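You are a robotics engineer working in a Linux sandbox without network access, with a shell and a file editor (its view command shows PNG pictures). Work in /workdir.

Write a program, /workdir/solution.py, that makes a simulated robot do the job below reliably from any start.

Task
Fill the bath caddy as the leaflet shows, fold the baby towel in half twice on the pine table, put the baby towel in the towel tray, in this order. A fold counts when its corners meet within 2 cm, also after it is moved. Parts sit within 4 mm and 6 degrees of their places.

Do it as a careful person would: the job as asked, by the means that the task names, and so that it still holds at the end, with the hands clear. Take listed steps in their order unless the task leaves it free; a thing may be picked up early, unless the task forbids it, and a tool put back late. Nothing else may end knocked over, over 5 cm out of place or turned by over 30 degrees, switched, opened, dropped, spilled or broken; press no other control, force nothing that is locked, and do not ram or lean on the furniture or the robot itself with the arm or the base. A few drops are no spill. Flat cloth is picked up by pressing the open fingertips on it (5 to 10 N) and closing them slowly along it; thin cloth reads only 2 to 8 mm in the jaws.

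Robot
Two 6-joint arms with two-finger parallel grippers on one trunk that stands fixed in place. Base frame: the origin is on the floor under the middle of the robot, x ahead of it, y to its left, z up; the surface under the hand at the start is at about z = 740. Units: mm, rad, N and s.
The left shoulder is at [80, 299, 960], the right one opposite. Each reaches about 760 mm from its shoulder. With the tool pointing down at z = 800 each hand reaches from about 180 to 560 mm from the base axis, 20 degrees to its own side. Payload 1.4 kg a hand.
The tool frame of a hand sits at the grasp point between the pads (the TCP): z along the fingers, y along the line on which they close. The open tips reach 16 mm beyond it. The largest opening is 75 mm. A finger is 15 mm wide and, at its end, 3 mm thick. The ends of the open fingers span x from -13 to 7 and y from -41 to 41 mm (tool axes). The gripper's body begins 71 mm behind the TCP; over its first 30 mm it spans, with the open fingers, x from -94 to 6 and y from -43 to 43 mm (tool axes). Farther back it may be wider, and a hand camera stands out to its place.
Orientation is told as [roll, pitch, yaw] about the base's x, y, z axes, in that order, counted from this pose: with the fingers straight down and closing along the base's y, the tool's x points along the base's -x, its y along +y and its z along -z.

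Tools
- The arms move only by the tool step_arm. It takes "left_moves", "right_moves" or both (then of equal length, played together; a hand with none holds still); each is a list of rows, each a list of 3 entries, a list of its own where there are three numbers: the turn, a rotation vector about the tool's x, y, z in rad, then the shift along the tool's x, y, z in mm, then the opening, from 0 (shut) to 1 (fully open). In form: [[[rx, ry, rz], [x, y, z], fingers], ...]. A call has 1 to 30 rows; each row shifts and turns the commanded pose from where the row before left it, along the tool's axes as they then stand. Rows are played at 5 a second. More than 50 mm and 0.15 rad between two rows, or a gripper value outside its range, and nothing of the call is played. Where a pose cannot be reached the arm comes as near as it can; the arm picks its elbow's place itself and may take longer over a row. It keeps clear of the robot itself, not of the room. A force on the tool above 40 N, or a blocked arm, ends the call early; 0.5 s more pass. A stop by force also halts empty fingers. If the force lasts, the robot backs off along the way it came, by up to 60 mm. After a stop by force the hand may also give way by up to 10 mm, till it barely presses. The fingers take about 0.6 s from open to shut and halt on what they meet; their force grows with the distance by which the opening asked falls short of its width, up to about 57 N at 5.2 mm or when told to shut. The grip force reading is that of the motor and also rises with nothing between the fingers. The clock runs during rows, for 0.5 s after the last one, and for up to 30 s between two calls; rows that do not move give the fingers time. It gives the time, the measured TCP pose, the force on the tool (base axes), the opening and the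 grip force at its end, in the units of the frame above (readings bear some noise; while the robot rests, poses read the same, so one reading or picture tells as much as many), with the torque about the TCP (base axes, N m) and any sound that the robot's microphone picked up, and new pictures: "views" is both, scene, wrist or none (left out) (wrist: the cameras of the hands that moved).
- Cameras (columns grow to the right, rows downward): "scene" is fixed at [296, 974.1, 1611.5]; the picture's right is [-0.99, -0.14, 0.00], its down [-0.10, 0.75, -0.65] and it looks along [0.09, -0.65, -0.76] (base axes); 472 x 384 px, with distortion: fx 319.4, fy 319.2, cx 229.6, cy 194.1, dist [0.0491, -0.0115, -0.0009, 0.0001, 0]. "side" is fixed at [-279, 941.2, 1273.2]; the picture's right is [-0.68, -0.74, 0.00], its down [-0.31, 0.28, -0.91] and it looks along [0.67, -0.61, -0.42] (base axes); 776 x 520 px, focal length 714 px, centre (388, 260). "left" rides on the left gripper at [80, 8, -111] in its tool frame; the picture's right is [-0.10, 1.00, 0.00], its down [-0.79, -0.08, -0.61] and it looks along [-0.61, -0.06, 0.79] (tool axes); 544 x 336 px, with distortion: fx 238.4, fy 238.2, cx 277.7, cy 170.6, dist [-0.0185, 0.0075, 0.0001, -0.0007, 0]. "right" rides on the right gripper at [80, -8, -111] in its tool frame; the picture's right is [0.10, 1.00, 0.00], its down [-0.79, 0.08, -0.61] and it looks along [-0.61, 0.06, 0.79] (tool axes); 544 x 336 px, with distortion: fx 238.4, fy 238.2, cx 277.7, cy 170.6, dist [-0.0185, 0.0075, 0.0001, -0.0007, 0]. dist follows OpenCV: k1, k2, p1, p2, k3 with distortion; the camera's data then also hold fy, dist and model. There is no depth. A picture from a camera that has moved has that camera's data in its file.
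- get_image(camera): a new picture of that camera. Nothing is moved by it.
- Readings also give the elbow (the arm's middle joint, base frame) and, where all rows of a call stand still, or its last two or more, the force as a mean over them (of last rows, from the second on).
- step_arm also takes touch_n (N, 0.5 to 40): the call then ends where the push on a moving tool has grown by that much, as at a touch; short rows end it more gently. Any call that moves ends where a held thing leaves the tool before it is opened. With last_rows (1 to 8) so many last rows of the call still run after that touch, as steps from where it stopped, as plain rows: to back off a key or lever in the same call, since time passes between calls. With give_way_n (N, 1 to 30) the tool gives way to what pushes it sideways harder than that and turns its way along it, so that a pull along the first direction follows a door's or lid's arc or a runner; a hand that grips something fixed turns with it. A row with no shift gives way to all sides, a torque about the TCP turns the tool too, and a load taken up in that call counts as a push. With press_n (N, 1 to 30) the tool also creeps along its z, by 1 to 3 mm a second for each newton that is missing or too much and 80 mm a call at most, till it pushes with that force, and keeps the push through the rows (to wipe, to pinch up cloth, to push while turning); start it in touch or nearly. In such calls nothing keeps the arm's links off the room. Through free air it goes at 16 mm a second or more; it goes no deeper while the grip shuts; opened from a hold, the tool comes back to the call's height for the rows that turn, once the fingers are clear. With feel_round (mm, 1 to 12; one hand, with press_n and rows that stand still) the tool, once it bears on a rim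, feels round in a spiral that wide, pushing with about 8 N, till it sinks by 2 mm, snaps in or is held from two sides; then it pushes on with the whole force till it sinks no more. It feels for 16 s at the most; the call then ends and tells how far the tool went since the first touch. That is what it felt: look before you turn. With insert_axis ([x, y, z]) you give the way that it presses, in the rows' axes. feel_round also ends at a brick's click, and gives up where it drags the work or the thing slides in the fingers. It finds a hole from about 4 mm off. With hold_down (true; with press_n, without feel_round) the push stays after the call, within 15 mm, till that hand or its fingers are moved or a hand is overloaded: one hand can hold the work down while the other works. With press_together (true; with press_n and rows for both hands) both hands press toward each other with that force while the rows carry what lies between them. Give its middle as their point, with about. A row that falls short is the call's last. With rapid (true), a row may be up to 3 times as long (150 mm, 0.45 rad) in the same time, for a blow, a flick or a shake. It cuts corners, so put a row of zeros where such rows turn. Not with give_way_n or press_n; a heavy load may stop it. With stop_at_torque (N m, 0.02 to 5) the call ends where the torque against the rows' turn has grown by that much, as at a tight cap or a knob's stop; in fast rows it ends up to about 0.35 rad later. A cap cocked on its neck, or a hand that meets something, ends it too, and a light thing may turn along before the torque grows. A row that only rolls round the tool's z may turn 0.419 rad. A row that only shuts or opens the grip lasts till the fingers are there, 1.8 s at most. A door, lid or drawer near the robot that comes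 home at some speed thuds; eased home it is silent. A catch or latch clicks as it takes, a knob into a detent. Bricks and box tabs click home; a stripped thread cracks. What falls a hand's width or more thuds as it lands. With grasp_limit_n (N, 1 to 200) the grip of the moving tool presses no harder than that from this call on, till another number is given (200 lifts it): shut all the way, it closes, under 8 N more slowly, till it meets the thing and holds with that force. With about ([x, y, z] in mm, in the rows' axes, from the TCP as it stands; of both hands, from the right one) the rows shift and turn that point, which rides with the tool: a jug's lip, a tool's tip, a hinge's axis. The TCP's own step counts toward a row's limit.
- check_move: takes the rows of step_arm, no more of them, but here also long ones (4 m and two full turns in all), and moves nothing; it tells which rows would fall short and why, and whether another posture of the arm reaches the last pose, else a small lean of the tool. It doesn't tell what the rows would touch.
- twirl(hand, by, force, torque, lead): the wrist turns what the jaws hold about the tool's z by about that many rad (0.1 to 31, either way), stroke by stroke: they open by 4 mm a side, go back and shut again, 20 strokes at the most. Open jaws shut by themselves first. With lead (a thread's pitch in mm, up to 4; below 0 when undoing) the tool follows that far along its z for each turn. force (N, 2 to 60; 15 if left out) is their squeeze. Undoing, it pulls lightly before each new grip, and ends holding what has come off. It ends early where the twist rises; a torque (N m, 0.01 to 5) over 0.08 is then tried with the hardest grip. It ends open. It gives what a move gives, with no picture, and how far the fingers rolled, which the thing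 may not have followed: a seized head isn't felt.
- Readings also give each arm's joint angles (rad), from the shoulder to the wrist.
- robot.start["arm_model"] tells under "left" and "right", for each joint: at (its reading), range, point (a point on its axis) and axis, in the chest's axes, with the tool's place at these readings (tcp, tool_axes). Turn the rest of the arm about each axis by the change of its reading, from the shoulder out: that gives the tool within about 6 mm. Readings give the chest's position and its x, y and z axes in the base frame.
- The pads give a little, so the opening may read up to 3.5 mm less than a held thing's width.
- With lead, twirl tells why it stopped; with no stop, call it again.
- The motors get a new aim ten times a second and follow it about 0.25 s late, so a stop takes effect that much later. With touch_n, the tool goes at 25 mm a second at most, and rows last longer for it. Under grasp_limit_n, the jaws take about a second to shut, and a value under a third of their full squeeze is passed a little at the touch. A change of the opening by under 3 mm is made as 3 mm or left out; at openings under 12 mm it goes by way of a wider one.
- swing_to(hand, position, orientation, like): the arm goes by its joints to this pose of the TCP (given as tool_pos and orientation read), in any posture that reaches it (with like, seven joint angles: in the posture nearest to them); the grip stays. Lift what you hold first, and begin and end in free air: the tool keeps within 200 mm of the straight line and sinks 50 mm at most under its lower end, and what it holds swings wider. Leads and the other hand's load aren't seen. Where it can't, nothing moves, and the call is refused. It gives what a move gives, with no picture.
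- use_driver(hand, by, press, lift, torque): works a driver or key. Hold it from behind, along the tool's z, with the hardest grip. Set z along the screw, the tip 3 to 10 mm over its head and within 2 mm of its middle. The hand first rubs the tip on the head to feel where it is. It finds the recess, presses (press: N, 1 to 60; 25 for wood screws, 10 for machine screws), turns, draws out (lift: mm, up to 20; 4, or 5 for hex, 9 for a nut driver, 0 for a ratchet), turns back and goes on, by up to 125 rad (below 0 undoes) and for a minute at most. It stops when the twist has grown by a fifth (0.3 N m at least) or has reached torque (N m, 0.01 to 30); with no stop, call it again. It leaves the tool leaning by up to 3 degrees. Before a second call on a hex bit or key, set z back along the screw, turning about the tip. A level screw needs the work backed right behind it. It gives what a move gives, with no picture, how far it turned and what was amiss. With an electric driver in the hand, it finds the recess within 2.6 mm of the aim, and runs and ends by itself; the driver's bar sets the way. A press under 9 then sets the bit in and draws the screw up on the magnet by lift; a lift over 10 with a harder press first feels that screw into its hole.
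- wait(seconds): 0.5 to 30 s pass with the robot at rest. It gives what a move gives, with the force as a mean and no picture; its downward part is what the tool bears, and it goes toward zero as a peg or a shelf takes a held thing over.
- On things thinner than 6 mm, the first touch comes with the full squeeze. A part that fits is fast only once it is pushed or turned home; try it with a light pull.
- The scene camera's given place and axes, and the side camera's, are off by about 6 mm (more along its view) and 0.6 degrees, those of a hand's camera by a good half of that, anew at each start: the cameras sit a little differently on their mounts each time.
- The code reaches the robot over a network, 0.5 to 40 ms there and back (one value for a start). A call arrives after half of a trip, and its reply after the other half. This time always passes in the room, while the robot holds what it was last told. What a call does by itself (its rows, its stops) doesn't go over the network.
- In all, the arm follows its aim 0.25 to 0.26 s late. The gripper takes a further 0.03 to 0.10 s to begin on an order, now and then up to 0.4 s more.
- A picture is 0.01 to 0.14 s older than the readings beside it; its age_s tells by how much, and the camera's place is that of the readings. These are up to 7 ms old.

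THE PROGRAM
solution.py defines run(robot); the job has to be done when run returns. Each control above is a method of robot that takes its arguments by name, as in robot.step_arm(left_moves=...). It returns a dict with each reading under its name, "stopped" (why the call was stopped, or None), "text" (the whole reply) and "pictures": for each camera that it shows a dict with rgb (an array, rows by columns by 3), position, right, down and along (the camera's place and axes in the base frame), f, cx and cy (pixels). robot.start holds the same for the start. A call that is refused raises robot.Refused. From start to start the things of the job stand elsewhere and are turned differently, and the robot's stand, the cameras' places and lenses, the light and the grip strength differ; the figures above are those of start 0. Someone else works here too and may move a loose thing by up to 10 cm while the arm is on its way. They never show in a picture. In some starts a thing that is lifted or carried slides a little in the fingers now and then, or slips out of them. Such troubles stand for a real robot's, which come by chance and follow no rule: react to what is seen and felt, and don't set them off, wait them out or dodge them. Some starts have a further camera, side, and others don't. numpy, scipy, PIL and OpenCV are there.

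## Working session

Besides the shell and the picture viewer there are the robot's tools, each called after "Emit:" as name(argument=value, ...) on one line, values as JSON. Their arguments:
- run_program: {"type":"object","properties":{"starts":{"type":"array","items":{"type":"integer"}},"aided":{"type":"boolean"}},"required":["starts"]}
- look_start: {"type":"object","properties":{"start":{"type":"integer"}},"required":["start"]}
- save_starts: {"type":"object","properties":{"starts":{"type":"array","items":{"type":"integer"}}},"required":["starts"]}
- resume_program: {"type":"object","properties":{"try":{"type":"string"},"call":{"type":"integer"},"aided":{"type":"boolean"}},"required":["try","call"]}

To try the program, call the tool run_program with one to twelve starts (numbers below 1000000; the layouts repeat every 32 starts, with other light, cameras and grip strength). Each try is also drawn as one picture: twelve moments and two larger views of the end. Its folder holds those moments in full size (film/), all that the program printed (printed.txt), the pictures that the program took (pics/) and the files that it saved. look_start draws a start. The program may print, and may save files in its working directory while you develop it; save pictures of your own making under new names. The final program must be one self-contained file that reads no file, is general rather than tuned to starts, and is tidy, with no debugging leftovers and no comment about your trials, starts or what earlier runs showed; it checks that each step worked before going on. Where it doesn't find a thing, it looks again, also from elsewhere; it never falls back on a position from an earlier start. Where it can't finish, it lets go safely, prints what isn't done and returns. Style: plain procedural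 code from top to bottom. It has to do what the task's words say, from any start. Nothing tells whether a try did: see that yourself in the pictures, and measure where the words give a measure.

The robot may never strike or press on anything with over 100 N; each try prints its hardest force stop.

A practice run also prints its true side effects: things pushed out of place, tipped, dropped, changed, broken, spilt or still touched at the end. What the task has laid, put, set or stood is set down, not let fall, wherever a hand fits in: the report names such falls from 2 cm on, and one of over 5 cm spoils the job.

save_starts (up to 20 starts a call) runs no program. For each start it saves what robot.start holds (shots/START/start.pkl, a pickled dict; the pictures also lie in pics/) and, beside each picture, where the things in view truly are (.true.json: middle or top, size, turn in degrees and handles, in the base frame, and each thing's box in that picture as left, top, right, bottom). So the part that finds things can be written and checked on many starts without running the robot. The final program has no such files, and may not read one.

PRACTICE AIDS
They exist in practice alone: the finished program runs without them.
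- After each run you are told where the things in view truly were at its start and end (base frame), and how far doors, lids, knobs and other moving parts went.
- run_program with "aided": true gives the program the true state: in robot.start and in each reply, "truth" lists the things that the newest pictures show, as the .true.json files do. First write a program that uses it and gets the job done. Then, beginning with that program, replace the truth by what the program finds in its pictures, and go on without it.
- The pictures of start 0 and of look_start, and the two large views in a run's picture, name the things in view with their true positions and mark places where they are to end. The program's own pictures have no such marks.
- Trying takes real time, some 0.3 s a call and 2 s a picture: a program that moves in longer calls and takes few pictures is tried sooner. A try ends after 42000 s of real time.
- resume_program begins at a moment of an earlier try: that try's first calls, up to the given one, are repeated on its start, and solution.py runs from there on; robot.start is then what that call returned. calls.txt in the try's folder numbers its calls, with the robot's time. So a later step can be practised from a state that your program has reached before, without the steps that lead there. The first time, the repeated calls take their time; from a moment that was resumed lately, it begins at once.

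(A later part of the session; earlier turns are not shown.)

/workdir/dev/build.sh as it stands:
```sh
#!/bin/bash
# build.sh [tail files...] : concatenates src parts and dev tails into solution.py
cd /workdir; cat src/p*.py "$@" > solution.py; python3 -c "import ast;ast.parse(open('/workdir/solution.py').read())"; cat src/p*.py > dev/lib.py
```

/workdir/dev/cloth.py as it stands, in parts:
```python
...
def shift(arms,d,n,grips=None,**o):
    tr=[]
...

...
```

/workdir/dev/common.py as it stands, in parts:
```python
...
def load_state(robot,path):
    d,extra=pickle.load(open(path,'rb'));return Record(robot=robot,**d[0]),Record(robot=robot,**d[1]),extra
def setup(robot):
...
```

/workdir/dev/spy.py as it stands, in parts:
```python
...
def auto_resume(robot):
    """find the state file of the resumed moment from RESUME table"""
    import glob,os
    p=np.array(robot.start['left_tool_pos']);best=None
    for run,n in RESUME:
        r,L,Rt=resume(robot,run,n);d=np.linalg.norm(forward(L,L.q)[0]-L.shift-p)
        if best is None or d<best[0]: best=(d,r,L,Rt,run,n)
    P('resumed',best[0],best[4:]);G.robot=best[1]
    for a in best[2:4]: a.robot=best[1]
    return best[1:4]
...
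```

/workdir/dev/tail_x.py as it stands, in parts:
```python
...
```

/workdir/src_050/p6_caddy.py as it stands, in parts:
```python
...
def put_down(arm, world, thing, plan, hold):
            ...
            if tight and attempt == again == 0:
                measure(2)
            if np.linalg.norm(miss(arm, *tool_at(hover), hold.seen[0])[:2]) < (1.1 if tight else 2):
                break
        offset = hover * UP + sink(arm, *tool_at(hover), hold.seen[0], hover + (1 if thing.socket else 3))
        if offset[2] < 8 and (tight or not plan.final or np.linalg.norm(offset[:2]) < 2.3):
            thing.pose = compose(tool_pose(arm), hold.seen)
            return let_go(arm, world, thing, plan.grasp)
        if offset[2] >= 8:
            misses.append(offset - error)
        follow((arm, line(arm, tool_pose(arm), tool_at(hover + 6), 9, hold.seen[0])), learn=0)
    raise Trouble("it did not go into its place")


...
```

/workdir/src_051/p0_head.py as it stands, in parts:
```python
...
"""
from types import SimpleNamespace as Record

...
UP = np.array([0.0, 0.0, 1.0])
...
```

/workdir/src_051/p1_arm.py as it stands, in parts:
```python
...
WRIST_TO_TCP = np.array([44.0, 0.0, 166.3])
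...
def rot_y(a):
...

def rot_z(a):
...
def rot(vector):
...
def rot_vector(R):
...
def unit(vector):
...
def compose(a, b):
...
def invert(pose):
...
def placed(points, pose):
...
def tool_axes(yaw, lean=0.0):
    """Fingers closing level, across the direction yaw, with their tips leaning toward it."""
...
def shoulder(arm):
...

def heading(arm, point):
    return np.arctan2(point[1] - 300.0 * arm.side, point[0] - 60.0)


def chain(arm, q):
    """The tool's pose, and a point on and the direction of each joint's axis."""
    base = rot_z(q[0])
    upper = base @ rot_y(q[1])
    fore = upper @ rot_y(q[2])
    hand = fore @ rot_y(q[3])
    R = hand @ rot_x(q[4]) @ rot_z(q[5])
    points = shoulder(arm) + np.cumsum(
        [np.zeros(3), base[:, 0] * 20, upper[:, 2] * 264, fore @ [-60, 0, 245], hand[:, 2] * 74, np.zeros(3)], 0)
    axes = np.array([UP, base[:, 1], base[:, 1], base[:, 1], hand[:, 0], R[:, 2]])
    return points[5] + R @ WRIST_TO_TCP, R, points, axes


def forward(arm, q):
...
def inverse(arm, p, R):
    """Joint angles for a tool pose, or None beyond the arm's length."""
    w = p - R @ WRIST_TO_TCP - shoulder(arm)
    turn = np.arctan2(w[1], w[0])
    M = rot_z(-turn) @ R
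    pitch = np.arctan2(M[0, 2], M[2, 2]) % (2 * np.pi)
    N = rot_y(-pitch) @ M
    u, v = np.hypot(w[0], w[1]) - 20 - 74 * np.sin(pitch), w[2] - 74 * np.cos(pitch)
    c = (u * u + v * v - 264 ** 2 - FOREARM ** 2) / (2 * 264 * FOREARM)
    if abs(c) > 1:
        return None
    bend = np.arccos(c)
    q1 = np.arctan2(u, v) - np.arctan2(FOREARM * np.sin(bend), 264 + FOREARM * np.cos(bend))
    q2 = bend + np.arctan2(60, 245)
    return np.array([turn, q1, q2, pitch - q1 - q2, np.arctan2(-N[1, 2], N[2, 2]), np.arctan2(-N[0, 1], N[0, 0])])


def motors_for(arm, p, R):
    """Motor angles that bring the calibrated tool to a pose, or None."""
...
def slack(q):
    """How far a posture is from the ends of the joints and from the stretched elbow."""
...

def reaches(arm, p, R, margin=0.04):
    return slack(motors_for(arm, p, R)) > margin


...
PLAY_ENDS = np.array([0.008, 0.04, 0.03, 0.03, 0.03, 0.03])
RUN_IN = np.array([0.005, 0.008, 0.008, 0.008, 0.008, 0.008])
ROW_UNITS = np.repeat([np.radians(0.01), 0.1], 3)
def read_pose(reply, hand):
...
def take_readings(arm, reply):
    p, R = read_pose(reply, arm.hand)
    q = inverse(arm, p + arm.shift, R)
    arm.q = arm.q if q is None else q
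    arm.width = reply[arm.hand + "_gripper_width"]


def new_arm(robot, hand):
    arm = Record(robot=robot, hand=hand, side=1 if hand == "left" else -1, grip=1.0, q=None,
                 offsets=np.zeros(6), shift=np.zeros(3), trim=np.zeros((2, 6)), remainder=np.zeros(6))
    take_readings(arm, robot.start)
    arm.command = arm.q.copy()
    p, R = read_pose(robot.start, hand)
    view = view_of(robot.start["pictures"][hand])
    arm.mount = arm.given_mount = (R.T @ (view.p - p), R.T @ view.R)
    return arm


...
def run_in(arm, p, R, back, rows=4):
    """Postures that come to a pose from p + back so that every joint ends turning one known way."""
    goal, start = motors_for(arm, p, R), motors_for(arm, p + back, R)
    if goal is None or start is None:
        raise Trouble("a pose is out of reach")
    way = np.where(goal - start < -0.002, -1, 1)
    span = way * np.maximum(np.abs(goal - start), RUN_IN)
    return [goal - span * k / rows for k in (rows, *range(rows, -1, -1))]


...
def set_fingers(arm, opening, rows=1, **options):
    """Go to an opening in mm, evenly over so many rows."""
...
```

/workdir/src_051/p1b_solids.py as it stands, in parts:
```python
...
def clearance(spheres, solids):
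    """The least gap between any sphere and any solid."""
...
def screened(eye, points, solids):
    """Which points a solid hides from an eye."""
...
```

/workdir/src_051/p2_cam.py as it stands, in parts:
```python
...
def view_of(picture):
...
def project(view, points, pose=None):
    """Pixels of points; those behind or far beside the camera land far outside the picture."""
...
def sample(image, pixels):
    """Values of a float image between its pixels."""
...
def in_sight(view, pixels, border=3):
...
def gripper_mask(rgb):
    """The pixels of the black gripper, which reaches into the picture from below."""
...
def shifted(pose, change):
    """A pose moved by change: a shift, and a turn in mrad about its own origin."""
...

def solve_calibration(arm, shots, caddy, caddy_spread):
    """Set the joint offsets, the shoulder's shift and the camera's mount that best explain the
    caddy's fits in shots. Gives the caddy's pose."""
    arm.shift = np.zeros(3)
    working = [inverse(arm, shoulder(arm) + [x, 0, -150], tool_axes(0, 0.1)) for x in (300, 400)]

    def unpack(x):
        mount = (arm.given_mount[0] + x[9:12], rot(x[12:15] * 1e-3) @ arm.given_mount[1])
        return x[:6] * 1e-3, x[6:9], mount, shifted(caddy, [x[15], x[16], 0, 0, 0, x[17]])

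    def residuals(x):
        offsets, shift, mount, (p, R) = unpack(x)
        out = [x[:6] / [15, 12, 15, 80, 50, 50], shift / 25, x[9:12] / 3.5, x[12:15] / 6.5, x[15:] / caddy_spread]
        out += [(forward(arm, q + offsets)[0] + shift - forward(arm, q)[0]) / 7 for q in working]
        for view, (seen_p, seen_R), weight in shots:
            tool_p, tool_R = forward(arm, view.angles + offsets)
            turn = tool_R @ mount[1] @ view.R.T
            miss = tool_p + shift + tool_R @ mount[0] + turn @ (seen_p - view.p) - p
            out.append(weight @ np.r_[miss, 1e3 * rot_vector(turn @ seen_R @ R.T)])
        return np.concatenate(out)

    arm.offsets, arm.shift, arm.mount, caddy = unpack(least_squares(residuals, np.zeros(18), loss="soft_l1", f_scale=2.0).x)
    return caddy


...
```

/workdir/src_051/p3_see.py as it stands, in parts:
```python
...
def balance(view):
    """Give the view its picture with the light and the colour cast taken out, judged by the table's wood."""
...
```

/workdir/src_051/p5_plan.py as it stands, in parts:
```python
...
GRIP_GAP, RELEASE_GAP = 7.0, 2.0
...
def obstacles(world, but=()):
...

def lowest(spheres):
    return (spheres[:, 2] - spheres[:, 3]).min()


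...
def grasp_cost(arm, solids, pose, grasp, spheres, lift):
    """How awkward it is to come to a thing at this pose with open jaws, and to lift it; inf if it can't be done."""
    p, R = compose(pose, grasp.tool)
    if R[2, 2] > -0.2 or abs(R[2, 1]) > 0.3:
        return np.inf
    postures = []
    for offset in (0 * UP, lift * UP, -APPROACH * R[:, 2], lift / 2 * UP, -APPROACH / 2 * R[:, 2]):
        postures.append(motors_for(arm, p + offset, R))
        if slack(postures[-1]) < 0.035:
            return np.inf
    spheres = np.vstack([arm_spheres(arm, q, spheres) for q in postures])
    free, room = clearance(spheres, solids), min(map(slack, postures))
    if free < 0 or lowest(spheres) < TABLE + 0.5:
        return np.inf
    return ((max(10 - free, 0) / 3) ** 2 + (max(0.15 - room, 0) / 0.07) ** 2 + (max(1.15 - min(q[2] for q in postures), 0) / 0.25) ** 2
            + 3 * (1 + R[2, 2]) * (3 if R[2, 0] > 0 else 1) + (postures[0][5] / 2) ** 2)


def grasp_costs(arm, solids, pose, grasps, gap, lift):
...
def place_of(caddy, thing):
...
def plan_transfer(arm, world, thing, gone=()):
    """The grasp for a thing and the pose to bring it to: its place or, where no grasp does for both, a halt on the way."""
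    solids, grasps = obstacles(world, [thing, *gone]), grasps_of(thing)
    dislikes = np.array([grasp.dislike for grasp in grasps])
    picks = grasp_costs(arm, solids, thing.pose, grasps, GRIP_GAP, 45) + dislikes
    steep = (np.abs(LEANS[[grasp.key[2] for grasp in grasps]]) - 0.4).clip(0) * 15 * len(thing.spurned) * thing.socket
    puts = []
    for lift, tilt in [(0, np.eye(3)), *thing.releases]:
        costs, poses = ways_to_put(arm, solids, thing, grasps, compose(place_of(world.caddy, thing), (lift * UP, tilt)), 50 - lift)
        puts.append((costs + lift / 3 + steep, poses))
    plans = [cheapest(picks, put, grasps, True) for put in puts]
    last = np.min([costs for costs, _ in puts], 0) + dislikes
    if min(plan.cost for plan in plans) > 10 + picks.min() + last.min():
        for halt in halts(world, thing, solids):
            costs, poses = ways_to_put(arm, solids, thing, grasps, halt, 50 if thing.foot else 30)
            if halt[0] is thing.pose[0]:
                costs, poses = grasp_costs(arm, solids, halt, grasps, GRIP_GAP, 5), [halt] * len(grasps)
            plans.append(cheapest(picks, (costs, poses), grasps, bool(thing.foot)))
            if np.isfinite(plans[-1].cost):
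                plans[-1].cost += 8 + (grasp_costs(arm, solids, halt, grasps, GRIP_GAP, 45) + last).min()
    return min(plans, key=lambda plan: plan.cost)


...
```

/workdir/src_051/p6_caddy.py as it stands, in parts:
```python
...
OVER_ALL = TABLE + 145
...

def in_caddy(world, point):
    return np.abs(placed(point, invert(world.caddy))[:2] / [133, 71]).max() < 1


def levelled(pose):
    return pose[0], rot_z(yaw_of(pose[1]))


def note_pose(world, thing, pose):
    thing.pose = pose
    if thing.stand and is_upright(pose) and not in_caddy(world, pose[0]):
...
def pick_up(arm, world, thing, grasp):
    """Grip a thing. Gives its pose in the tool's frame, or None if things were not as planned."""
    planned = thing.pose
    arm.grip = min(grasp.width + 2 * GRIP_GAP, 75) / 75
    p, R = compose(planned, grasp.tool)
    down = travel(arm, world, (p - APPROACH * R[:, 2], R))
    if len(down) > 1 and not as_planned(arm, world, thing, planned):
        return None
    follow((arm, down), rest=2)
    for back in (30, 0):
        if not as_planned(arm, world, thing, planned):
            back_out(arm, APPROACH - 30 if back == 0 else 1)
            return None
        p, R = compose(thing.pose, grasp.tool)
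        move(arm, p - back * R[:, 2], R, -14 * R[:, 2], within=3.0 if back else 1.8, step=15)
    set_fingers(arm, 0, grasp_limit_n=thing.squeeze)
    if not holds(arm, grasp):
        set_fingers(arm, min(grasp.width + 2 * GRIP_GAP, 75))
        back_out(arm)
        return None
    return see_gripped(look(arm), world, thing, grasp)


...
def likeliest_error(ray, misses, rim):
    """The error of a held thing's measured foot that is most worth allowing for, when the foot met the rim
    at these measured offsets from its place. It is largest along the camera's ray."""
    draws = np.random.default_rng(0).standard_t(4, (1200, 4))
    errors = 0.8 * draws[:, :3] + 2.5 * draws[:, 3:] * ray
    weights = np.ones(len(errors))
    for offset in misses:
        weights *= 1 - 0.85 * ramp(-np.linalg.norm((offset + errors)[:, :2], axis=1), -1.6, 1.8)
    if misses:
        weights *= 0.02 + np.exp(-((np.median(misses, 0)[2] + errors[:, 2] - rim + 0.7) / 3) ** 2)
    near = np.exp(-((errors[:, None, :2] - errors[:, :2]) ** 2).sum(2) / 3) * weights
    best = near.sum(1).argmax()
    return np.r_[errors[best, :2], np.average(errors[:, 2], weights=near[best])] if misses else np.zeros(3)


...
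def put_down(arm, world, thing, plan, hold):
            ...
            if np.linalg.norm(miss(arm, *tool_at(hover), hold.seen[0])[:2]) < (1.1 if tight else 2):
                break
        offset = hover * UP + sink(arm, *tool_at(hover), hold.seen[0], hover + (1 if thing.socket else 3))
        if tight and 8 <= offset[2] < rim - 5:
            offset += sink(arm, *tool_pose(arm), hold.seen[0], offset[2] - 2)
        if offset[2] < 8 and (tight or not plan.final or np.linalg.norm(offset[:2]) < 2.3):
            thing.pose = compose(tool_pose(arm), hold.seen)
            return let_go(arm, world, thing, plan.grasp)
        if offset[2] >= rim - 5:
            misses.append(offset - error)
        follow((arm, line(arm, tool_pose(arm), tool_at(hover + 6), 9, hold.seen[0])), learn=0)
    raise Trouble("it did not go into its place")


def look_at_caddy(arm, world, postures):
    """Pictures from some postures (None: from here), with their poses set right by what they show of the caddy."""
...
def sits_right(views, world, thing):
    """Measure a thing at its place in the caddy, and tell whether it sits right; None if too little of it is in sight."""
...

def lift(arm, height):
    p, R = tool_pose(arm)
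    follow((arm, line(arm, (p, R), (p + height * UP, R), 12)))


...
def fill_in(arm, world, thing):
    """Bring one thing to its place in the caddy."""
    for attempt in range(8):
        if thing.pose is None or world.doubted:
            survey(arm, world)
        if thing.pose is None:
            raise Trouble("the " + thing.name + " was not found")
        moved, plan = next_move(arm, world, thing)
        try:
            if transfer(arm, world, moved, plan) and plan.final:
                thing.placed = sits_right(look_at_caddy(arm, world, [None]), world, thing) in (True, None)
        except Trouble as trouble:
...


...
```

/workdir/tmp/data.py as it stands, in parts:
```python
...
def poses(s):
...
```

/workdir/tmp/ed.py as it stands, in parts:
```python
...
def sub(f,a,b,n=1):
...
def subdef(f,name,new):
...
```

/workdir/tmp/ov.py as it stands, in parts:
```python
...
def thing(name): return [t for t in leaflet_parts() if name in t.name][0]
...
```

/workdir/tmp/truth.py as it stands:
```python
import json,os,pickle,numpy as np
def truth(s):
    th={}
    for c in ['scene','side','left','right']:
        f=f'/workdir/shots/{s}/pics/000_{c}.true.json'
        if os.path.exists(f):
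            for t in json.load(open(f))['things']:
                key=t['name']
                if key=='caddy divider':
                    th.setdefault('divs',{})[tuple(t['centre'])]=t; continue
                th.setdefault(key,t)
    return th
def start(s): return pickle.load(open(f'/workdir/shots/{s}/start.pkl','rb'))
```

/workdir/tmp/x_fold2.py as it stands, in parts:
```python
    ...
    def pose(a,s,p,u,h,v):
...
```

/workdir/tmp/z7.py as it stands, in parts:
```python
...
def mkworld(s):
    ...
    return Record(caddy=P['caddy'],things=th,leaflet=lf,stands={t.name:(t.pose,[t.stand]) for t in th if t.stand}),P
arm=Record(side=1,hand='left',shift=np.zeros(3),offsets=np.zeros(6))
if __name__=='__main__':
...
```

```bash
cd /workdir && cat tmp/ed.py && cat > tmp/g1.py <<'E'
from ed import *
sub('p1_arm','''    base = rot_z(q[0])
''','''    base = arm.tilt @ rot_z(q[0])
''')
sub('p1_arm','axes = np.array([UP, base[:, 1]','axes = np.array([base[:, 2], base[:, 1]')
sub('p1_arm','''    w = p - R @ WRIST_TO_TCP - shoulder(arm)
    turn = np.arctan2(w[1], w[0])
    M = rot_z(-turn) @ R
''','''    w = (p - R @ WRIST_TO_TCP - shoulder(arm)) @ arm.tilt
    turn = np.arctan2(w[1], w[0])
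    M = rot_z(-turn) @ arm.tilt.T @ R
''')
sub('p1_arm','''def heading(arm, point):''','''def as_drawn(arm):
    """The arm without its calibration, as its readings have it."""
    return Record(side=arm.side, shift=np.zeros(3), tilt=np.eye(3))


def heading(arm, point):''')
sub('p1_arm','''    p, R = read_pose(reply, arm.hand)
    q = inverse(arm, p + arm.shift, R)
''','''    q = inverse(as_drawn(arm), *read_pose(reply, arm.hand))
''')
sub('p1_arm','offsets=np.zeros(6), shift=np.zeros(3), trim','offsets=np.zeros(6), shift=np.zeros(3), tilt=np.eye(3), trim')
sub('p1_arm','''def reaches(arm''','''def elbow_bend(arm, q):
    """The elbow's angle, less what a forward shift of the shoulder takes of it. Under about 1, the tool strays from its readings."""
    return 0.24 + np.arccos(min(np.cos(q[2] - 0.24) + max(arm.shift[0], 0) / 129, 1))


def reaches(arm''')
sub('p1_arm','RUN_IN = np.array([0.005, 0.008, 0.008, 0.008, 0.008, 0.008])','RUN_IN = np.array([[0.006, 0.008, 0.012, 0.012, 0.008, 0.01], [0.006, 0.026, 0.012, 0.012, 0.008, 0.01]])')
sub('p1_arm','np.maximum(np.abs(goal - start), RUN_IN)','np.maximum(np.abs(goal - start), np.where(way > 0, RUN_IN[1], RUN_IN[0]))')
subdef('p2_cam','solve_calibration','''def solve_calibration(arm, shots, caddy, caddy_spread):
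    """Set the joint offsets, the shoulder's shift and tilt and the camera's mount that best explain the
    caddy's fits in shots. Gives the caddy's pose."""
    drawn = as_drawn(arm)
    working = [inverse(drawn, shoulder(drawn) + [x, 0, -150], tool_axes(0, 0.1)) for x in (300, 400)]
    spreads = np.r_[15, 15, 15, 80, 50, 50, [25] * 3, 7, 11, [3.5] * 3, [6.5] * 3, caddy_spread]
    usual = np.r_[np.zeros(10), -8, np.zeros(9)]

    def adopt(x):
        arm.offsets, arm.shift, arm.tilt = x[:6] * 1e-3, x[6:9], rot(np.r_[x[9:11], 0] * 1e-3)
        arm.mount = shifted(arm.given_mount, x[11:17])
        return shifted(caddy, [x[17], x[18], 0, 0, 0, x[19]])

    def residuals(x):
        p, R = adopt(x)
        out = [(x - usual) / spreads] + [(forward(arm, q + arm.offsets)[0] - forward(drawn, q)[0]) / 7 for q in working]
        for view, seen, weight in shots:
            camera = compose(forward(arm, view.angles + arm.offsets), arm.mount)
            seen_p, seen_R = compose(camera, compose(invert((view.p, view.R)), seen))
            out.append(weight @ np.r_[seen_p - p, 1e3 * rot_vector(seen_R @ R.T)])
        return np.concatenate(out)

    return adopt(least_squares(residuals, np.zeros(20), loss="soft_l1", f_scale=2.0).x)
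''')
sub('p5_plan','(max(1.15 - min(q[2] for q in postures), 0) / 0.25) ** 2','(max(1.15 - bend, 0) / 0.25) ** 2')
sub('p5_plan','free, room = clearance(spheres, solids), min(map(slack, postures))','free, room, bend = clearance(spheres, solids), min(map(slack, postures)), min(elbow_bend(arm, q) for q in postures)')
sub('p5_plan','''def lowest(spheres):''','''def in_caddy(world, point):
    return np.abs(placed(point, invert(world.caddy))[:2] / [133, 71]).max() < 1


def grip_gap(world, thing):
    """How far from each side of a thing the open jaws come down."""
    return 4.0 if in_caddy(world, thing.pose[0]) and not thing.socket else GRIP_GAP


def lowest(spheres):''')
sub('p5_plan','''    picks = grasp_costs(arm, solids, thing.pose, grasps, GRIP_GAP, 45) + dislikes''','''    picks = grasp_costs(arm, solids, thing.pose, grasps, grip_gap(world, thing), 45) + dislikes''')
sub('p6_caddy','''def in_caddy(world, point):
    return np.abs(placed(point, invert(world.caddy))[:2] / [133, 71]).max() < 1


''','')
sub('p6_caddy','''    planned = thing.pose
    arm.grip = min(grasp.width + 2 * GRIP_GAP, 75) / 75
''','''    planned, opening = thing.pose, min(grasp.width + 2 * grip_gap(world, thing), 75)
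    arm.grip = opening / 75
''')
sub('p6_caddy','set_fingers(arm, min(grasp.width + 2 * GRIP_GAP, 75))','set_fingers(arm, opening)')
sub('p6_caddy','''        if offset[2] >= rim - 5:
            misses.append(offset - error)
''','''        if offset[2] >= 8:
            misses.append(offset - error)
''')
sub('p6_caddy','''        weights *= 0.02 + np.exp(-((np.median(misses, 0)[2] + errors[:, 2] - rim + 0.7) / 3) ** 2)''','''        weights *= 0.02 + np.exp(-((np.clip(np.median(misses, 0)[2] - rim + 0.7, -6, 6) + errors[:, 2]) / 3) ** 2)''')
sub('p6_caddy','''def lift(arm, height):''','''def overlooks(arm, world, thing):
    """Postures, one from each side, in which the hand's camera has the steepest and freest view of a thing's place."""
    place, solids, best = place_of(world.caddy, thing), obstacles(world, [thing]), {}
    points = placed(thing.points[::len(thing.points) // 40 + 1], place)
    for yaw, lean, aside in product(np.arange(-1.8, 1.9, 0.4), np.arange(0, 1, 0.1), (-0.6, -0.3, 0, 0.3, 0.6)):
        R = rot_z(heading(arm, place[0])) @ rot_y(-lean) @ tool_axes(yaw)
        ray = R @ unit(np.array([-0.25, aside, 0.95]))
        eye = points.mean(0) - 290 * ray
        p = eye - R @ arm.mount[0]
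        q = motors_for(arm, p, R)
        if slack(q) > 0.05 and elbow_bend(arm, q) > 0.8 and p[2] > OVER_ALL + 20:
            best[yaw > 0] = min(best.get(yaw > 0, (9, q)), (ray[2] + screened(eye, points, solids).mean(), q), key=lambda item: item[0])
    return [q for _, q in best.values()]


def is_in_place(arm, world, thing):
    """Check a thing that has just been put in; where the first look leaves a doubt, also from above."""
    put = thing.pose
    verdict = sits_right(look_at_caddy(arm, world, [None]), world, thing)
    if not verdict and not thing.socket:
        thing.pose = put
        verdict = sits_right(look_at_caddy(arm, world, overlooks(arm, world, thing)), world, thing)
    return verdict in (True, None)


def lift(arm, height):''')
sub('p6_caddy','thing.placed = sits_right(look_at_caddy(arm, world, [None]), world, thing) in (True, None)','thing.placed = is_in_place(arm, world, thing)')
sub('p0_head','from types import','from itertools import product\nfrom types import')
E
cd tmp && python3 g1.py && cd .. && sed -i "s/d,extra=pickle.load(open(path,'rb'));return/d,extra=pickle.load(open(path,'rb'));[x.setdefault('tilt',np.eye(3)) for x in d];return/" dev/common.py && sed -i "s/shift=np.zeros(3),offsets/shift=np.zeros(3),tilt=np.eye(3),offsets/" tmp/z7.py && sed -i "s/d=np.linalg.norm(forward(L,L.q)\[0\]-L.shift-p)/d=np.linalg.norm(forward(as_drawn(L),L.q)[0]-p)/" dev/spy.py && dev/build.sh dev/common.py dev/spy.py dev/tail_x.py && cd tmp && cat > g2.py <<'E'
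from z7 import *
for s in (8,11,12,15,7):
    w,P=mkworld(s);arm.mount=(np.array([80,8,-111.]),None)
    for k in (2,4):
        for t in w.things[:k+1]: t.pose=place_of(w.caddy,t);t.placed=True
        t=w.things[k];t0=time.time();Q=overlooks(arm,w,t)
        print(s,t.name,'%.1fs'%(time.time()-t0),[(np.round(q,1).tolist(),round(unit(t.pose[0]-placed(arm.mount[0],forward(arm,q)))[2],2)) for q in Q])
E
python3 g2.py
```

```text
import re
def sub(f,a,b,n=1):
    f='/workdir/src/'+f+'.py' if '/' not in f else f
    s=open(f).read();assert s.count(a)>=1,(f,a);open(f,'w').write(s.replace(a,b) if n==0 else s.replace(a,b,n))
def subdef(f,name,new):
    f='/workdir/src/'+f+'.py' if '/' not in f else f
    s=open(f).read();a=s.index('def %s('%name);m=re.search(r'\n\n\n',s[a:]);b=a+m.start() if m else len(s.rstrip('\n'))
    open(f,'w').write(s[:a]+new.strip('\n')+s[b:] if new.strip() else s[:a]+s[b:].lstrip('\n'))
8 soap 0.0s [([0.2, 0.8, 1.1, 0.6, -0.1, 1.7], np.float64(-0.99)), ([0.6, 0.9, 0.9, 0.6, 0.1, -1.7], np.float64(-0.99))]
8 duck 0.0s [([-0.1, 0.6, 1.4, 0.6, -0.1, 1.6], np.float64(-1.0)), ([0.4, 0.6, 1.3, 0.7, 0.1, -1.6], np.float64(-1.0))]
11 soap 0.0s [([0.1, 0.7, 1.2, 0.6, -0.1, 1.6], np.float64(-1.0)), ([0.5, 0.8, 1.1, 0.7, 0.1, -1.6], np.float64(-1.0))]
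11 duck 0.0s [([-0.2, 0.6, 1.3, 0.6, -0.1, 1.6], np.float64(-1.0)), ([0.2, 0.7, 1.2, 0.7, 0.1, -1.6], np.float64(-1.0))]
12 soap 0.0s [([-0.2, 0.4, 1.7, 0.4, -0.1, 1.6], np.float64(-1.0)), ([0.3, 0.4, 1.6, 0.5, 0.1, -1.6], np.float64(-1.0))]
12 duck 0.0s [([0.1, 0.5, 1.5, 0.6, -0.1, 1.6], np.float64(-1.0)), ([0.6, 0.5, 1.4, 0.6, 0.1, -1.6], np.float64(-1.0))]
15 soap 0.0s [([-0.3, 0.3, 1.9, 0.4, -0.1, 1.6], np.float64(-1.0)), ([0.2, 0.3, 1.8, 0.5, 0.1, -1.6], np.float64(-1.0))]
15 duck 0.1s [([0.1, 0.2, 1.9, 0.5, -0.1, 1.6], np.float64(-1.0)), ([0.6, 0.3, 1.8, 0.5, 0.2, -1.6], np.float64(-1.0))]
7 soap 0.0s [([0.2, 0.3, 1.9, 0.4, -0.1, 1.6], np.float64(-1.0)), ([0.7, 0.3, 1.8, 0.5, 0.1, -1.6], np.float64(-1.0))]
7 duck 0.1s [([-0.2, 0.1, 2.0, 0.5, -0.2, 1.5], np.float64(-1.0)), ([0.4, 0.1, 2.0, 0.5, 0.2, -1.6], np.float64(-1.0))]
```

```bash
cd /workdir
ls runs | tr '\n' ' '; ls runs/035_start10/pics runs/036_start10/pics | tr '\n' ' '; cat tmp/vv.py; cd tmp; cat > h1.py <<'E'
from data import *
for s in range(32):
    T=truth(s);t=T['baby towel'];c=np.array(t['own_corners'])[:,:2];e=T['pine table']['top'][0]-390
    tr=T['towel tray'];R=rot_z(np.radians(tr['yaw']));tc=np.array([[x*108,y*88,0] for x in(-1,1) for y in(-1,1)])@R.T+tr['top']
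    P=poses(s);b=P['brush'];bc=placed(np.array([[x,y,0] for x in(-22,22) for y in(-21,83)]),b);cc=placed(np.array([[x,y,0] for x in(-133,133) for y in(-71,71)]),P['caddy'])
    k=bc[:,1].argmin();j=cc[:,1].argmin();i=tc[:,1].argmax()
    print(s,'edge %d near %d y %d..%d yaw %d | block %d,%d caddy %d,%d | tray %d,%d y%d top %d,%d'%(e,c[:2,0].mean(),c[1,1],c[0,1],np.degrees(np.arctan2(c[1,0]-c[0,0],c[0,1]-c[1,1])),*bc[k,:2],*cc[j,:2],*tr['top'][:2],tr['yaw']+90,*tc[i,:2]))
E
python3 h1.py
```

```text
003_start9 004_start0 005_start0 006_start0 006_start11 006_start9 007_start2 008_start2 009_start2 010_start2 011_start2 012_start2 013_start2 014_start25 015_start25 016_start25 017_start25 018_start10 019_start10 020_start10 021_start10 022_start10 023_start10 024_start10 025_start10 026_start10 027_start10 028_start10 029_start10 030_start10 031_start10 032_start10 033_start10 034_start10 035_start10 036_start10 037_start10 038_start10 039_start10 040_start10 041_start10 042_start10 043_start10 044_start16 044_start18 044_start31 044_start34 044_start35 044_start38 044_start40 044_start43 044_start44 044_start52 044_start53 044_start60 045_start10 046_start10 046_start34 047_start10 047_start34 047_start35 048_start35 049_start10 049_start34 049_start35 050_start10 050_start11 050_start12 050_start23 050_start35 050_start6 050_start8 050_start9 051_start11 051_start12 051_start13 051_start15 051_start22 051_start23 051_start6 051_start8 runs/035_start10/pics: 068_side.json 068_side.png 077_side.json 077_side.png 079_side.json 079_side.png 082_side.json 082_side.png 088_side.json 088_side.png 089_side.json 089_side.png 097_side.json 097_side.png 099_side.json 099_side.png 102_side.json 102_side.png 104_side.json 104_side.png 109_side.json 109_side.png  runs/036_start10/pics: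 089_side.json 089_side.png 090_side.json 090_side.png 098_side.json 098_side.png 101_side.json 101_side.png 103_side.json 103_side.png 105_side.json 105_side.png 107_side.json 107_side.png 112_side.json 112_side.png from ov import *
ims=[]
for a in sys.argv[1:]:
    run,n=a.split(':')[:2];run='050_start'+run if len(run)<3 else run
    ns=sorted(int(f.split('/v')[-1][:-4]) for f in glob.glob('/workdir/runs/%s/v*.pkl'%run));n=max(k for k in ns if k<=int(n))
    v,T=load(run,n);im=v.rgb[...,::-1].copy();cv2.putText(im,'%s:%d'%(run[-7:],n),(5,15),0,.5,(0,0,255));ims.append(im)
cv2.imwrite('/workdir/tmp/a.png',mont(ims,min(3,len(ims)),500))
0 edge 205 near 264 y -84..175 yaw 0 | block 266,185 caddy 591,210 | tray 487,-239 y13 top 548,-113
1 edge 205 near 274 y -73..186 yaw 2 | block 292,189 caddy 465,181 | tray 474,-237 y3 top 556,-124
2 edge 205 near 264 y -101..159 yaw 0 | block 350,183 caddy 530,182 | tray 483,-239 y-10 top 415,-117
3 edge 205 near 267 y -184..74 yaw 4 | block 420,230 caddy 458,85 | tray 447,-371 y37 top 452,-231
4 edge 205 near 220 y -66..191 yaw -2 | block 233,184 caddy 598,196 | tray 491,-267 y33 top 505,-128
5 edge 205 near 290 y -60..198 yaw 0 | block 315,230 caddy 400,193 | tray 469,-257 y10 top 536,-135
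6 edge 205 near 242 y -81..178 yaw 0 | block 334,189 caddy 528,217 | tray 469,-255 y-2 top 384,-143
7 edge 205 near 286 y -25..234 yaw -2 | block 263,307 caddy 388,275 | tray 418,-204 y-20 top 372,-72
8 edge 305 near 322 y -51..207 yaw 4 | block 372,256 caddy 630,275 | tray 477,-176 y-11 top 411,-53
9 edge 205 near 272 y -95..164 yaw 0 | block 372,192 caddy 403,208 | tray 494,-277 y21 top 537,-144
10 edge 255 near 272 y -26..233 yaw -2 | block 290,332 caddy 438,275 | tray 416,-143 y5 top 494,-27
11 edge 255 near 259 y -122..138 yaw 0 | block 412,174 caddy 535,217 | tray 526,-322 y-26 top 494,-186
12 edge 155 near 192 y -31..228 yaw 0 | block 280,286 caddy 550,267 | tray 343,-177 y-20 top 297,-45
13 edge 205 near 257 y -76..183 yaw 0 | block 292,194 caddy 454,194 | tray 503,-244 y-16 top 448,-115
14 edge 205 near 239 y -89..170 yaw 0 | block 325,203 caddy 388,225 | tray 365,-214 y-7 top 290,-96
15 edge 155 near 192 y -81..178 yaw 0 | block 221,190 caddy 385,222 | tray 398,-196 y6 top 474,-79
16 edge 205 near 217 y -98..161 yaw 4 | block 331,183 caddy 388,225 | tray 419,-216 y-2 top 334,-104
17 edge 205 near 242 y -131..128 yaw 0 | block 248,168 caddy 464,143 | tray 455,-301 y2 top 539,-189
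18 edge 155 near 215 y 19..279 yaw 1 | block 189,290 caddy 543,283 | tray 381,-110 y14 top 440,16
19 edge 305 near 406 y -67..192 yaw -1 | block 416,205 caddy 488,225 | tray 543,-216 y-13 top 481,-90
20 edge 255 near 307 y -212..48 yaw 0 | block 374,164 caddy 494,63 | tray 532,-398 y28 top 558,-261
21 edge 155 near 245 y -133..126 yaw 3 | block 276,197 caddy 338,175 | tray 383,-286 y-29 top 358,-148
22 edge 205 near 275 y -34..225 yaw 0 | block 396,235 caddy 438,253 | tray 518,-165 y21 top 561,-32
23 edge 205 near 281 y -83..176 yaw 3 | block 232,200 caddy 384,183 | tray 462,-248 y-19 top 413,-117
24 edge 155 near 251 y -72..187 yaw 0 | block 210,205 caddy 436,242 | tray 394,-265 y0 top 306,-157
25 edge 205 near 222 y -77..182 yaw 0 | block 242,188 caddy 389,224 | tray 354,-211 y-6 top 277,-94
26 edge 205 near 253 y -23..236 yaw 3 | block 322,296 caddy 527,244 | tray 490,-232 y-30 top 467,-94
27 edge 205 near 227 y -66..193 yaw 2 | block 348,208 caddy 389,211 | tray 480,-247 y12 top 543,-123
28 edge 205 near 306 y -142..117 yaw 1 | block 256,177 caddy 519,199 | tray 457,-313 y-4 top 376,-199
29 edge 205 near 258 y -131..128 yaw -2 | block 238,172 caddy 385,159 | tray 485,-285 y-27 top 455,-148
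30 edge 255 near 313 y -142..116 yaw 6 | block 366,178 caddy 476,145 | tray 545,-323 y-8 top 472,-203
31 edge 255 near 307 y -19..240 yaw 2 | block 406,310 caddy 438,275 | tray 560,-205 y31 top 579,-67
```

```bash
cd /workdir && python3 - <<'E'
import cv2,numpy as np
a=[cv2.imread(f) for f in('runs/035_start10/pics/089_side.png','runs/036_start10/pics/112_side.png')]
a=[cv2.resize(x[130:400,250:700],(750,450)) for x in a]
b=[cv2.resize(cv2.imread(f),(750,463)) for f in('start0/pics/000_right.png','start0/pics/000_left.png')]
cv2.imwrite('tmp/a.png',np.vstack([np.hstack(a),np.hstack(b)]))
E
```

```text
(no output)
```

View /workdir/tmp/a.png

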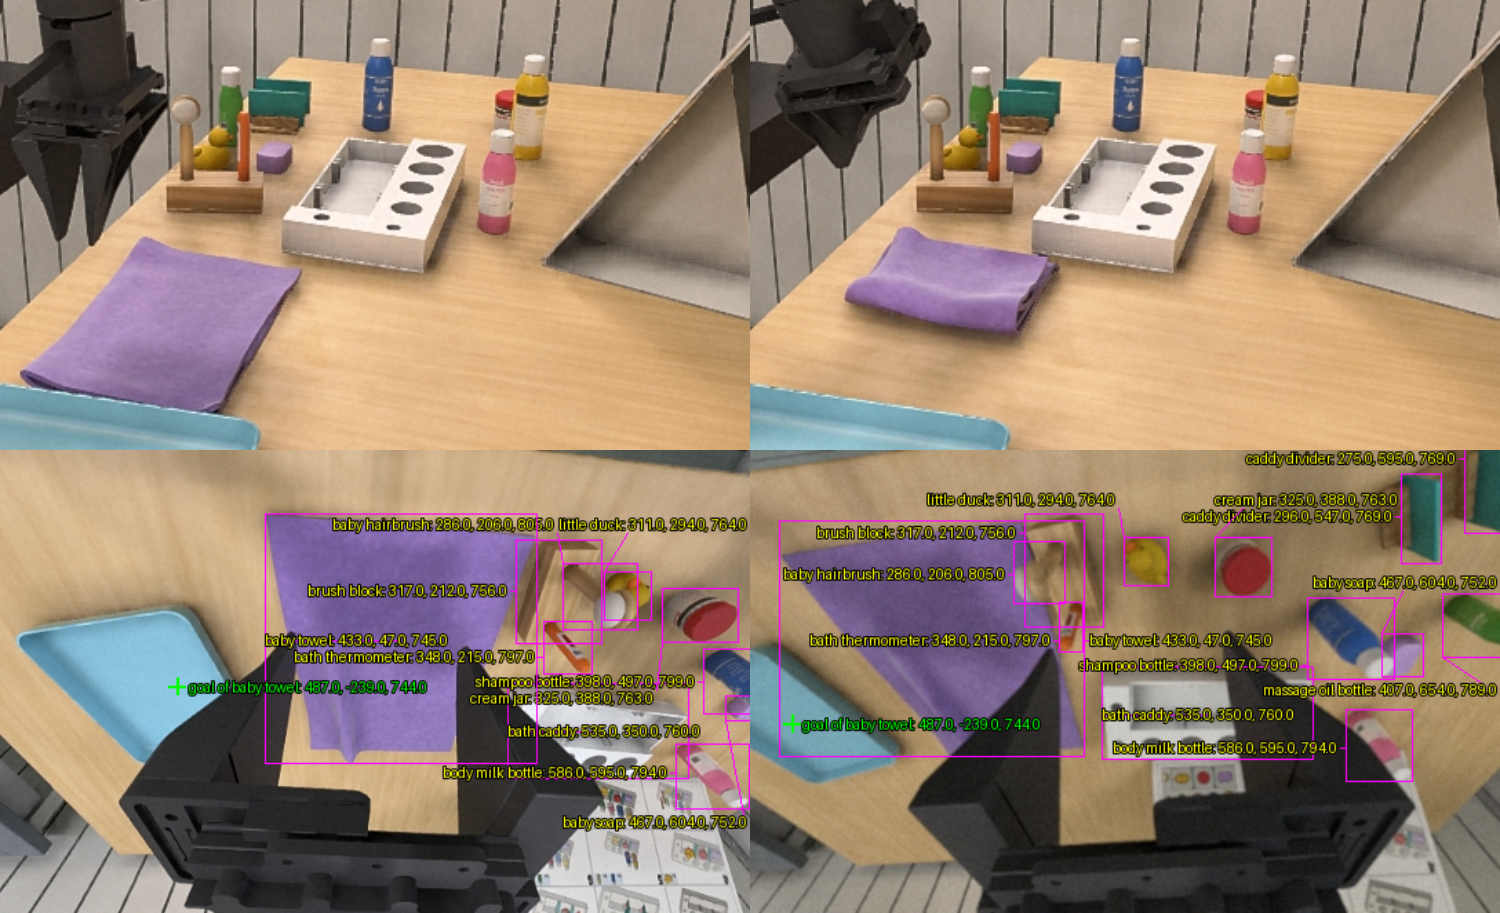

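```bash
cd /workdir && for r in 035 036 037 042 043; do echo == $r; cut -c1-190 runs/${r}_start10/log.txt | sed 's/array//g; s/  */ /g; s/\. / /g' | grep -v "^\[(" | sed "s/{.*//" | head -24; done
```

```text
== 035
55 start [278 233 743 266 -26 743 602 -21 743 616 205 743.] 770.0 0.96 
grip [([ 3.7, -1.6, -0.7]), ([-0.1, 2.1, 1.8])] [2.6, 2.7] [([-7.4, -5.3, -2.2]), ([-1.7, -0.8, 0.3])]
62 pinched [293 238 742 272 -16 742 583 -48 743 602 210 743.] 755.0 0.95 
64 slid [219 261 882 218 7 884 462 -21 743 469 237 743.] 897.0 0.75 
66 end [458 237 759 449 -13 760 474 -21 743 467 239 743.] 772.0 0.51 
71 up [471 232 750 476 -18 758 474 -21 743 466 239 743.] 758.0 0.51 
 L [ 4.8 -7.2 7 ] R [ 2.1 2.9 15 ]
72 start2 [471 232 750 476 -18 758 474 -21 743 466 239 743.] 758.0 0.51 
grip [([-2.3, -5.4, -1.1])] [3.1] [([-1.4, -7 , -2.7])]
79 grip2 [472 230 750 473 -13 763 467 -21 743 467 237 743.] 766.0 0.5 
81 slid2 [475 200 750 472 16 859 464 -12 839 470 207 743.] 866.0 0.42 
3.1 [-0.2 2.9 -4.8] [ 3.8 3.2 -99.9]
94.37841132127633
83 top2 [476 197 750 465 72 868 458 52 852 471 204 743.] 869.0 0.35 
3.1 [-4.6 -1.8 -5.4] [ 11.6 12.3 -98.6]
85 end2 [476 199 750 470 198 797 456 176 795 471 205 743.] 797.0 0.25 
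3.1 [5.4 2.9 4.6] [ 23.1 32.5 -91.7]
89 up [475 199 749 476 222 749 467 203 765 471 205 743.] 784.0 0.27 
[[ 3.8 -6.1 6 ]
 [ 5.5 16.8 6 ]
 [-4.1 -1.9 22 ]
 [ 0 0 0 ]]
== 036
72 start2 [471 232 750 476 -18 758 474 -21 743 466 239 743.] 758.0 0.51 
grip [([ 0.4, -3.1, 0.1])] [4.6] [([ 1.1, -3.6, -2.4])]
79 grip2 [471 222 750 469 -31 756 470 -28 743 467 232 743.] 769.0 0.5 
81 k0 [471 224 750 460 18 826 461 15 813 466 233 743.] 826.0 0.4 
4.1 [0.1 9.2 4.7] [ 0 0 -100.]
83 k1 [471 224 750 450 65 872 452 62 861 466 233 743.] 872.0 0.31 
4.1 [-2 -3.6 -6.9] [ 12.5 15.5 -98 ]
85 k2 [471 224 750 447 129 830 451 124 818 466 233 743.] 830.0 0.28 
4.1 [-1.3 -4.2 -3.8] [ 19 27.4 -94.3]
87 k3 [472 225 750 443 182 807 450 174 794 468 234 743.] 807.0 0.25 
4.1 [ 0.2 -7 -3.5] [ 23.6 37.6 -89.6]
91 up [473 226 749 474 247 743 469 226 764 469 235 743.] 772.0 0.28 
[[ 3.7 -9.1 6 ]
 [ 5.4 11.8 0 ]
 [-0.3 -9 21 ]
 [ 0 0 0 ]]
== 037

== 042
[ 4 -9 5 12 0 -9.]
grip [([ 1.3, -2.2, -3.2])] [7.8] [([-1.2, -8.3, -3.1])]
100 grip3 [473 222 749 474 244 743 470 222 765 468 231 743.] 777.0 0.27 
[ 5 -9 6 13 2 -9.]
102 d0 [479 198 749 481 221 743 476 200 765 475 207 743.] 780.0 0.27 
7.5 [ 4 -9 6 14 1 -7.] 23.08679276123039
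104 d1 [476 90 749 476 113 743 473 90 765 471 99 743.] 778.0 0.27 
7.5 [ 4.2 -9.4 6.2 13.5 1.2 -9.1] 23.194827009486403
106 d2 [480 50 749 481 74 743 478 51 765 475 59 743.] 801.0 0.26 
7.5 [ 4.2 -9.4 7.3 14.4 2.3 -8.2] 24.020824298928627
108 d3 [483 -21 766 482 -4 747 483 -16 784 477 -13 743.] 801.0 0.25 
7.5 [ 5.3 -8.5 5.8 8.5 5.7 -3.5] 17.029386365926403
110 d4 [488 -77 754 487 -45 771 490 -70 769 482 -63 747.] 798.0 0.26 
7.5 [ 4.8 -14.5 6.5 17.5 7.4 -7.7] 32.01562118716424
112 d5 [ 496 -104 753 495 -72 747 497 -98 768 490 -89 747.] 783.0 0.27 
7.3 [ 4.7 -15.5 6.5 16.5 6.2 -9.6] 32.01562118716424
116 up [ 496 -103 753 495 -72 747 499 -100 767 490 -89 747.] 775.0 0.28 
[ 4.8 -14.5 6.5 16.5 8 -11.7] 31.016124838541646 [[ 85 64.8 3 ]
 [-73.1 59.6 31 ]
 [-86.6 -60.7 5 ]
 [ 72.4 -78.6 8 ]]
== 043
0 [ 287.4 411.2 1078.5] [ 0.7 -0.1 -0.7]
1 [ 398.1 412.6 1063.9] [ 0.9 -0.1 -0.4]
2 [ 469.9 308.3 1008.1] [ 0.9 -0.1 -0.3]
3 [ 491.2 409.3 1006 ] [ 1 -0.1 -0.3]
no [600, 500, 960] 0 0.6
4 [427.5 341.1 976.7] [ 0.8 -0.1 -0.6]
5 [388.5 413.6 997.9] [ 0.7 -0.1 -0.7]
6 [417.7 427.5 935.4] [ 0.7 -0.1 -0.7]
7 [398.7 413.5 930.6] [ 0.8 -0.1 -0.6]
8 [ 388.1 413.7 1004.4] [ 0.7 -0.1 -0.7]
9 [452.9 317.9 987.7] [ 0.1 0.6 -0.8]
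10 [475.6 485.1 988.3] [-0 -0.6 -0.8]
11 [ 319.8 410.6 1092 ] [ 0.6 -0.1 -0.8]
```

```bash
cd /workdir/tmp && cat > h2.py <<'E'
from data import *
T=truth(0);print(T['towel tray']);print(T['baby towel'])
H=[];S=[]
for s in range(32):
    st=start(s);T=truth(s);v=view_of(st['pictures']['right']);v.hidden=gripper_mask(v.rgb);balance(v)
    c=np.array(T['baby towel']['own_corners']);o=[]
    for pts in(np.random.default_rng(0).dirichlet([1]*4,300)@c,T['towel tray']['top']+np.random.default_rng(0).uniform(-70,70,(300,3))*[1,1,0]):
        px=project(v,pts);ok=in_sight(v,px)
        o.append(np.concatenate([np.percentile(sample(ch,px)[ok],[10,50,90]) for ch in v.hsv]) if ok.sum()>30 else np.full(9,np.nan))
    H.append(o)
H=np.array(H);print(np.nanpercentile(H,[0,20,50,80,100],axis=0).transpose(1,0,2))
E
python3 h2.py
```

```text
{'name': 'towel tray', 'top': [487.0, -239.0, 744.0], 'size': [176.0, 216.0], 'yaw': -77.0}
{'name': 'baby towel', 'centre': [433.0, 47.0, 745.0], 'corners': [[602.0, 167.0, 743.0], [263.0, 175.0, 743.0], [266.0, -84.0, 743.0], [602.0, -59.0, 743.0]], 'top_z': 770.0, 'own_corners': [[263.0, 175.0, 743.0], [266.0, -84.0, 743.0], [602.0, -59.0, 743.0], [602.0, 167.0, 743.0]], 'lies_open': 0.95, 'box': [179, 137, 272, 184]}
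[[[260.8  262.39 263.6    0.29   0.31   0.34   0.51   0.58   0.66]
  [262.69 264.28 265.46   0.3    0.33   0.36   0.55   0.65   0.7 ]
  [263.68 265.14 267.25   0.33   0.35   0.38   0.57   0.66   0.73]
  [266.15 267.76 268.89   0.35   0.37   0.39   0.6    0.7    0.75]
  [269.83 271.37 274.75   0.36   0.39   0.4    0.65   0.72   0.78]]

 [[176.41 190.62 191.44   0.32   0.33   0.34   0.65   0.79   0.79]
  [191.91 193.75 194.92   0.33   0.34   0.36   0.76   0.84   0.86]
  [195.79 196.43 197.21   0.36   0.36   0.37   0.81   0.87   0.88]
  [196.92 197.63 198.29   0.37   0.38   0.39   0.86   0.9    0.92]
  [199.63 200.38 201.04   0.39   0.39   0.45   0.97   1.     1.02]]]
```

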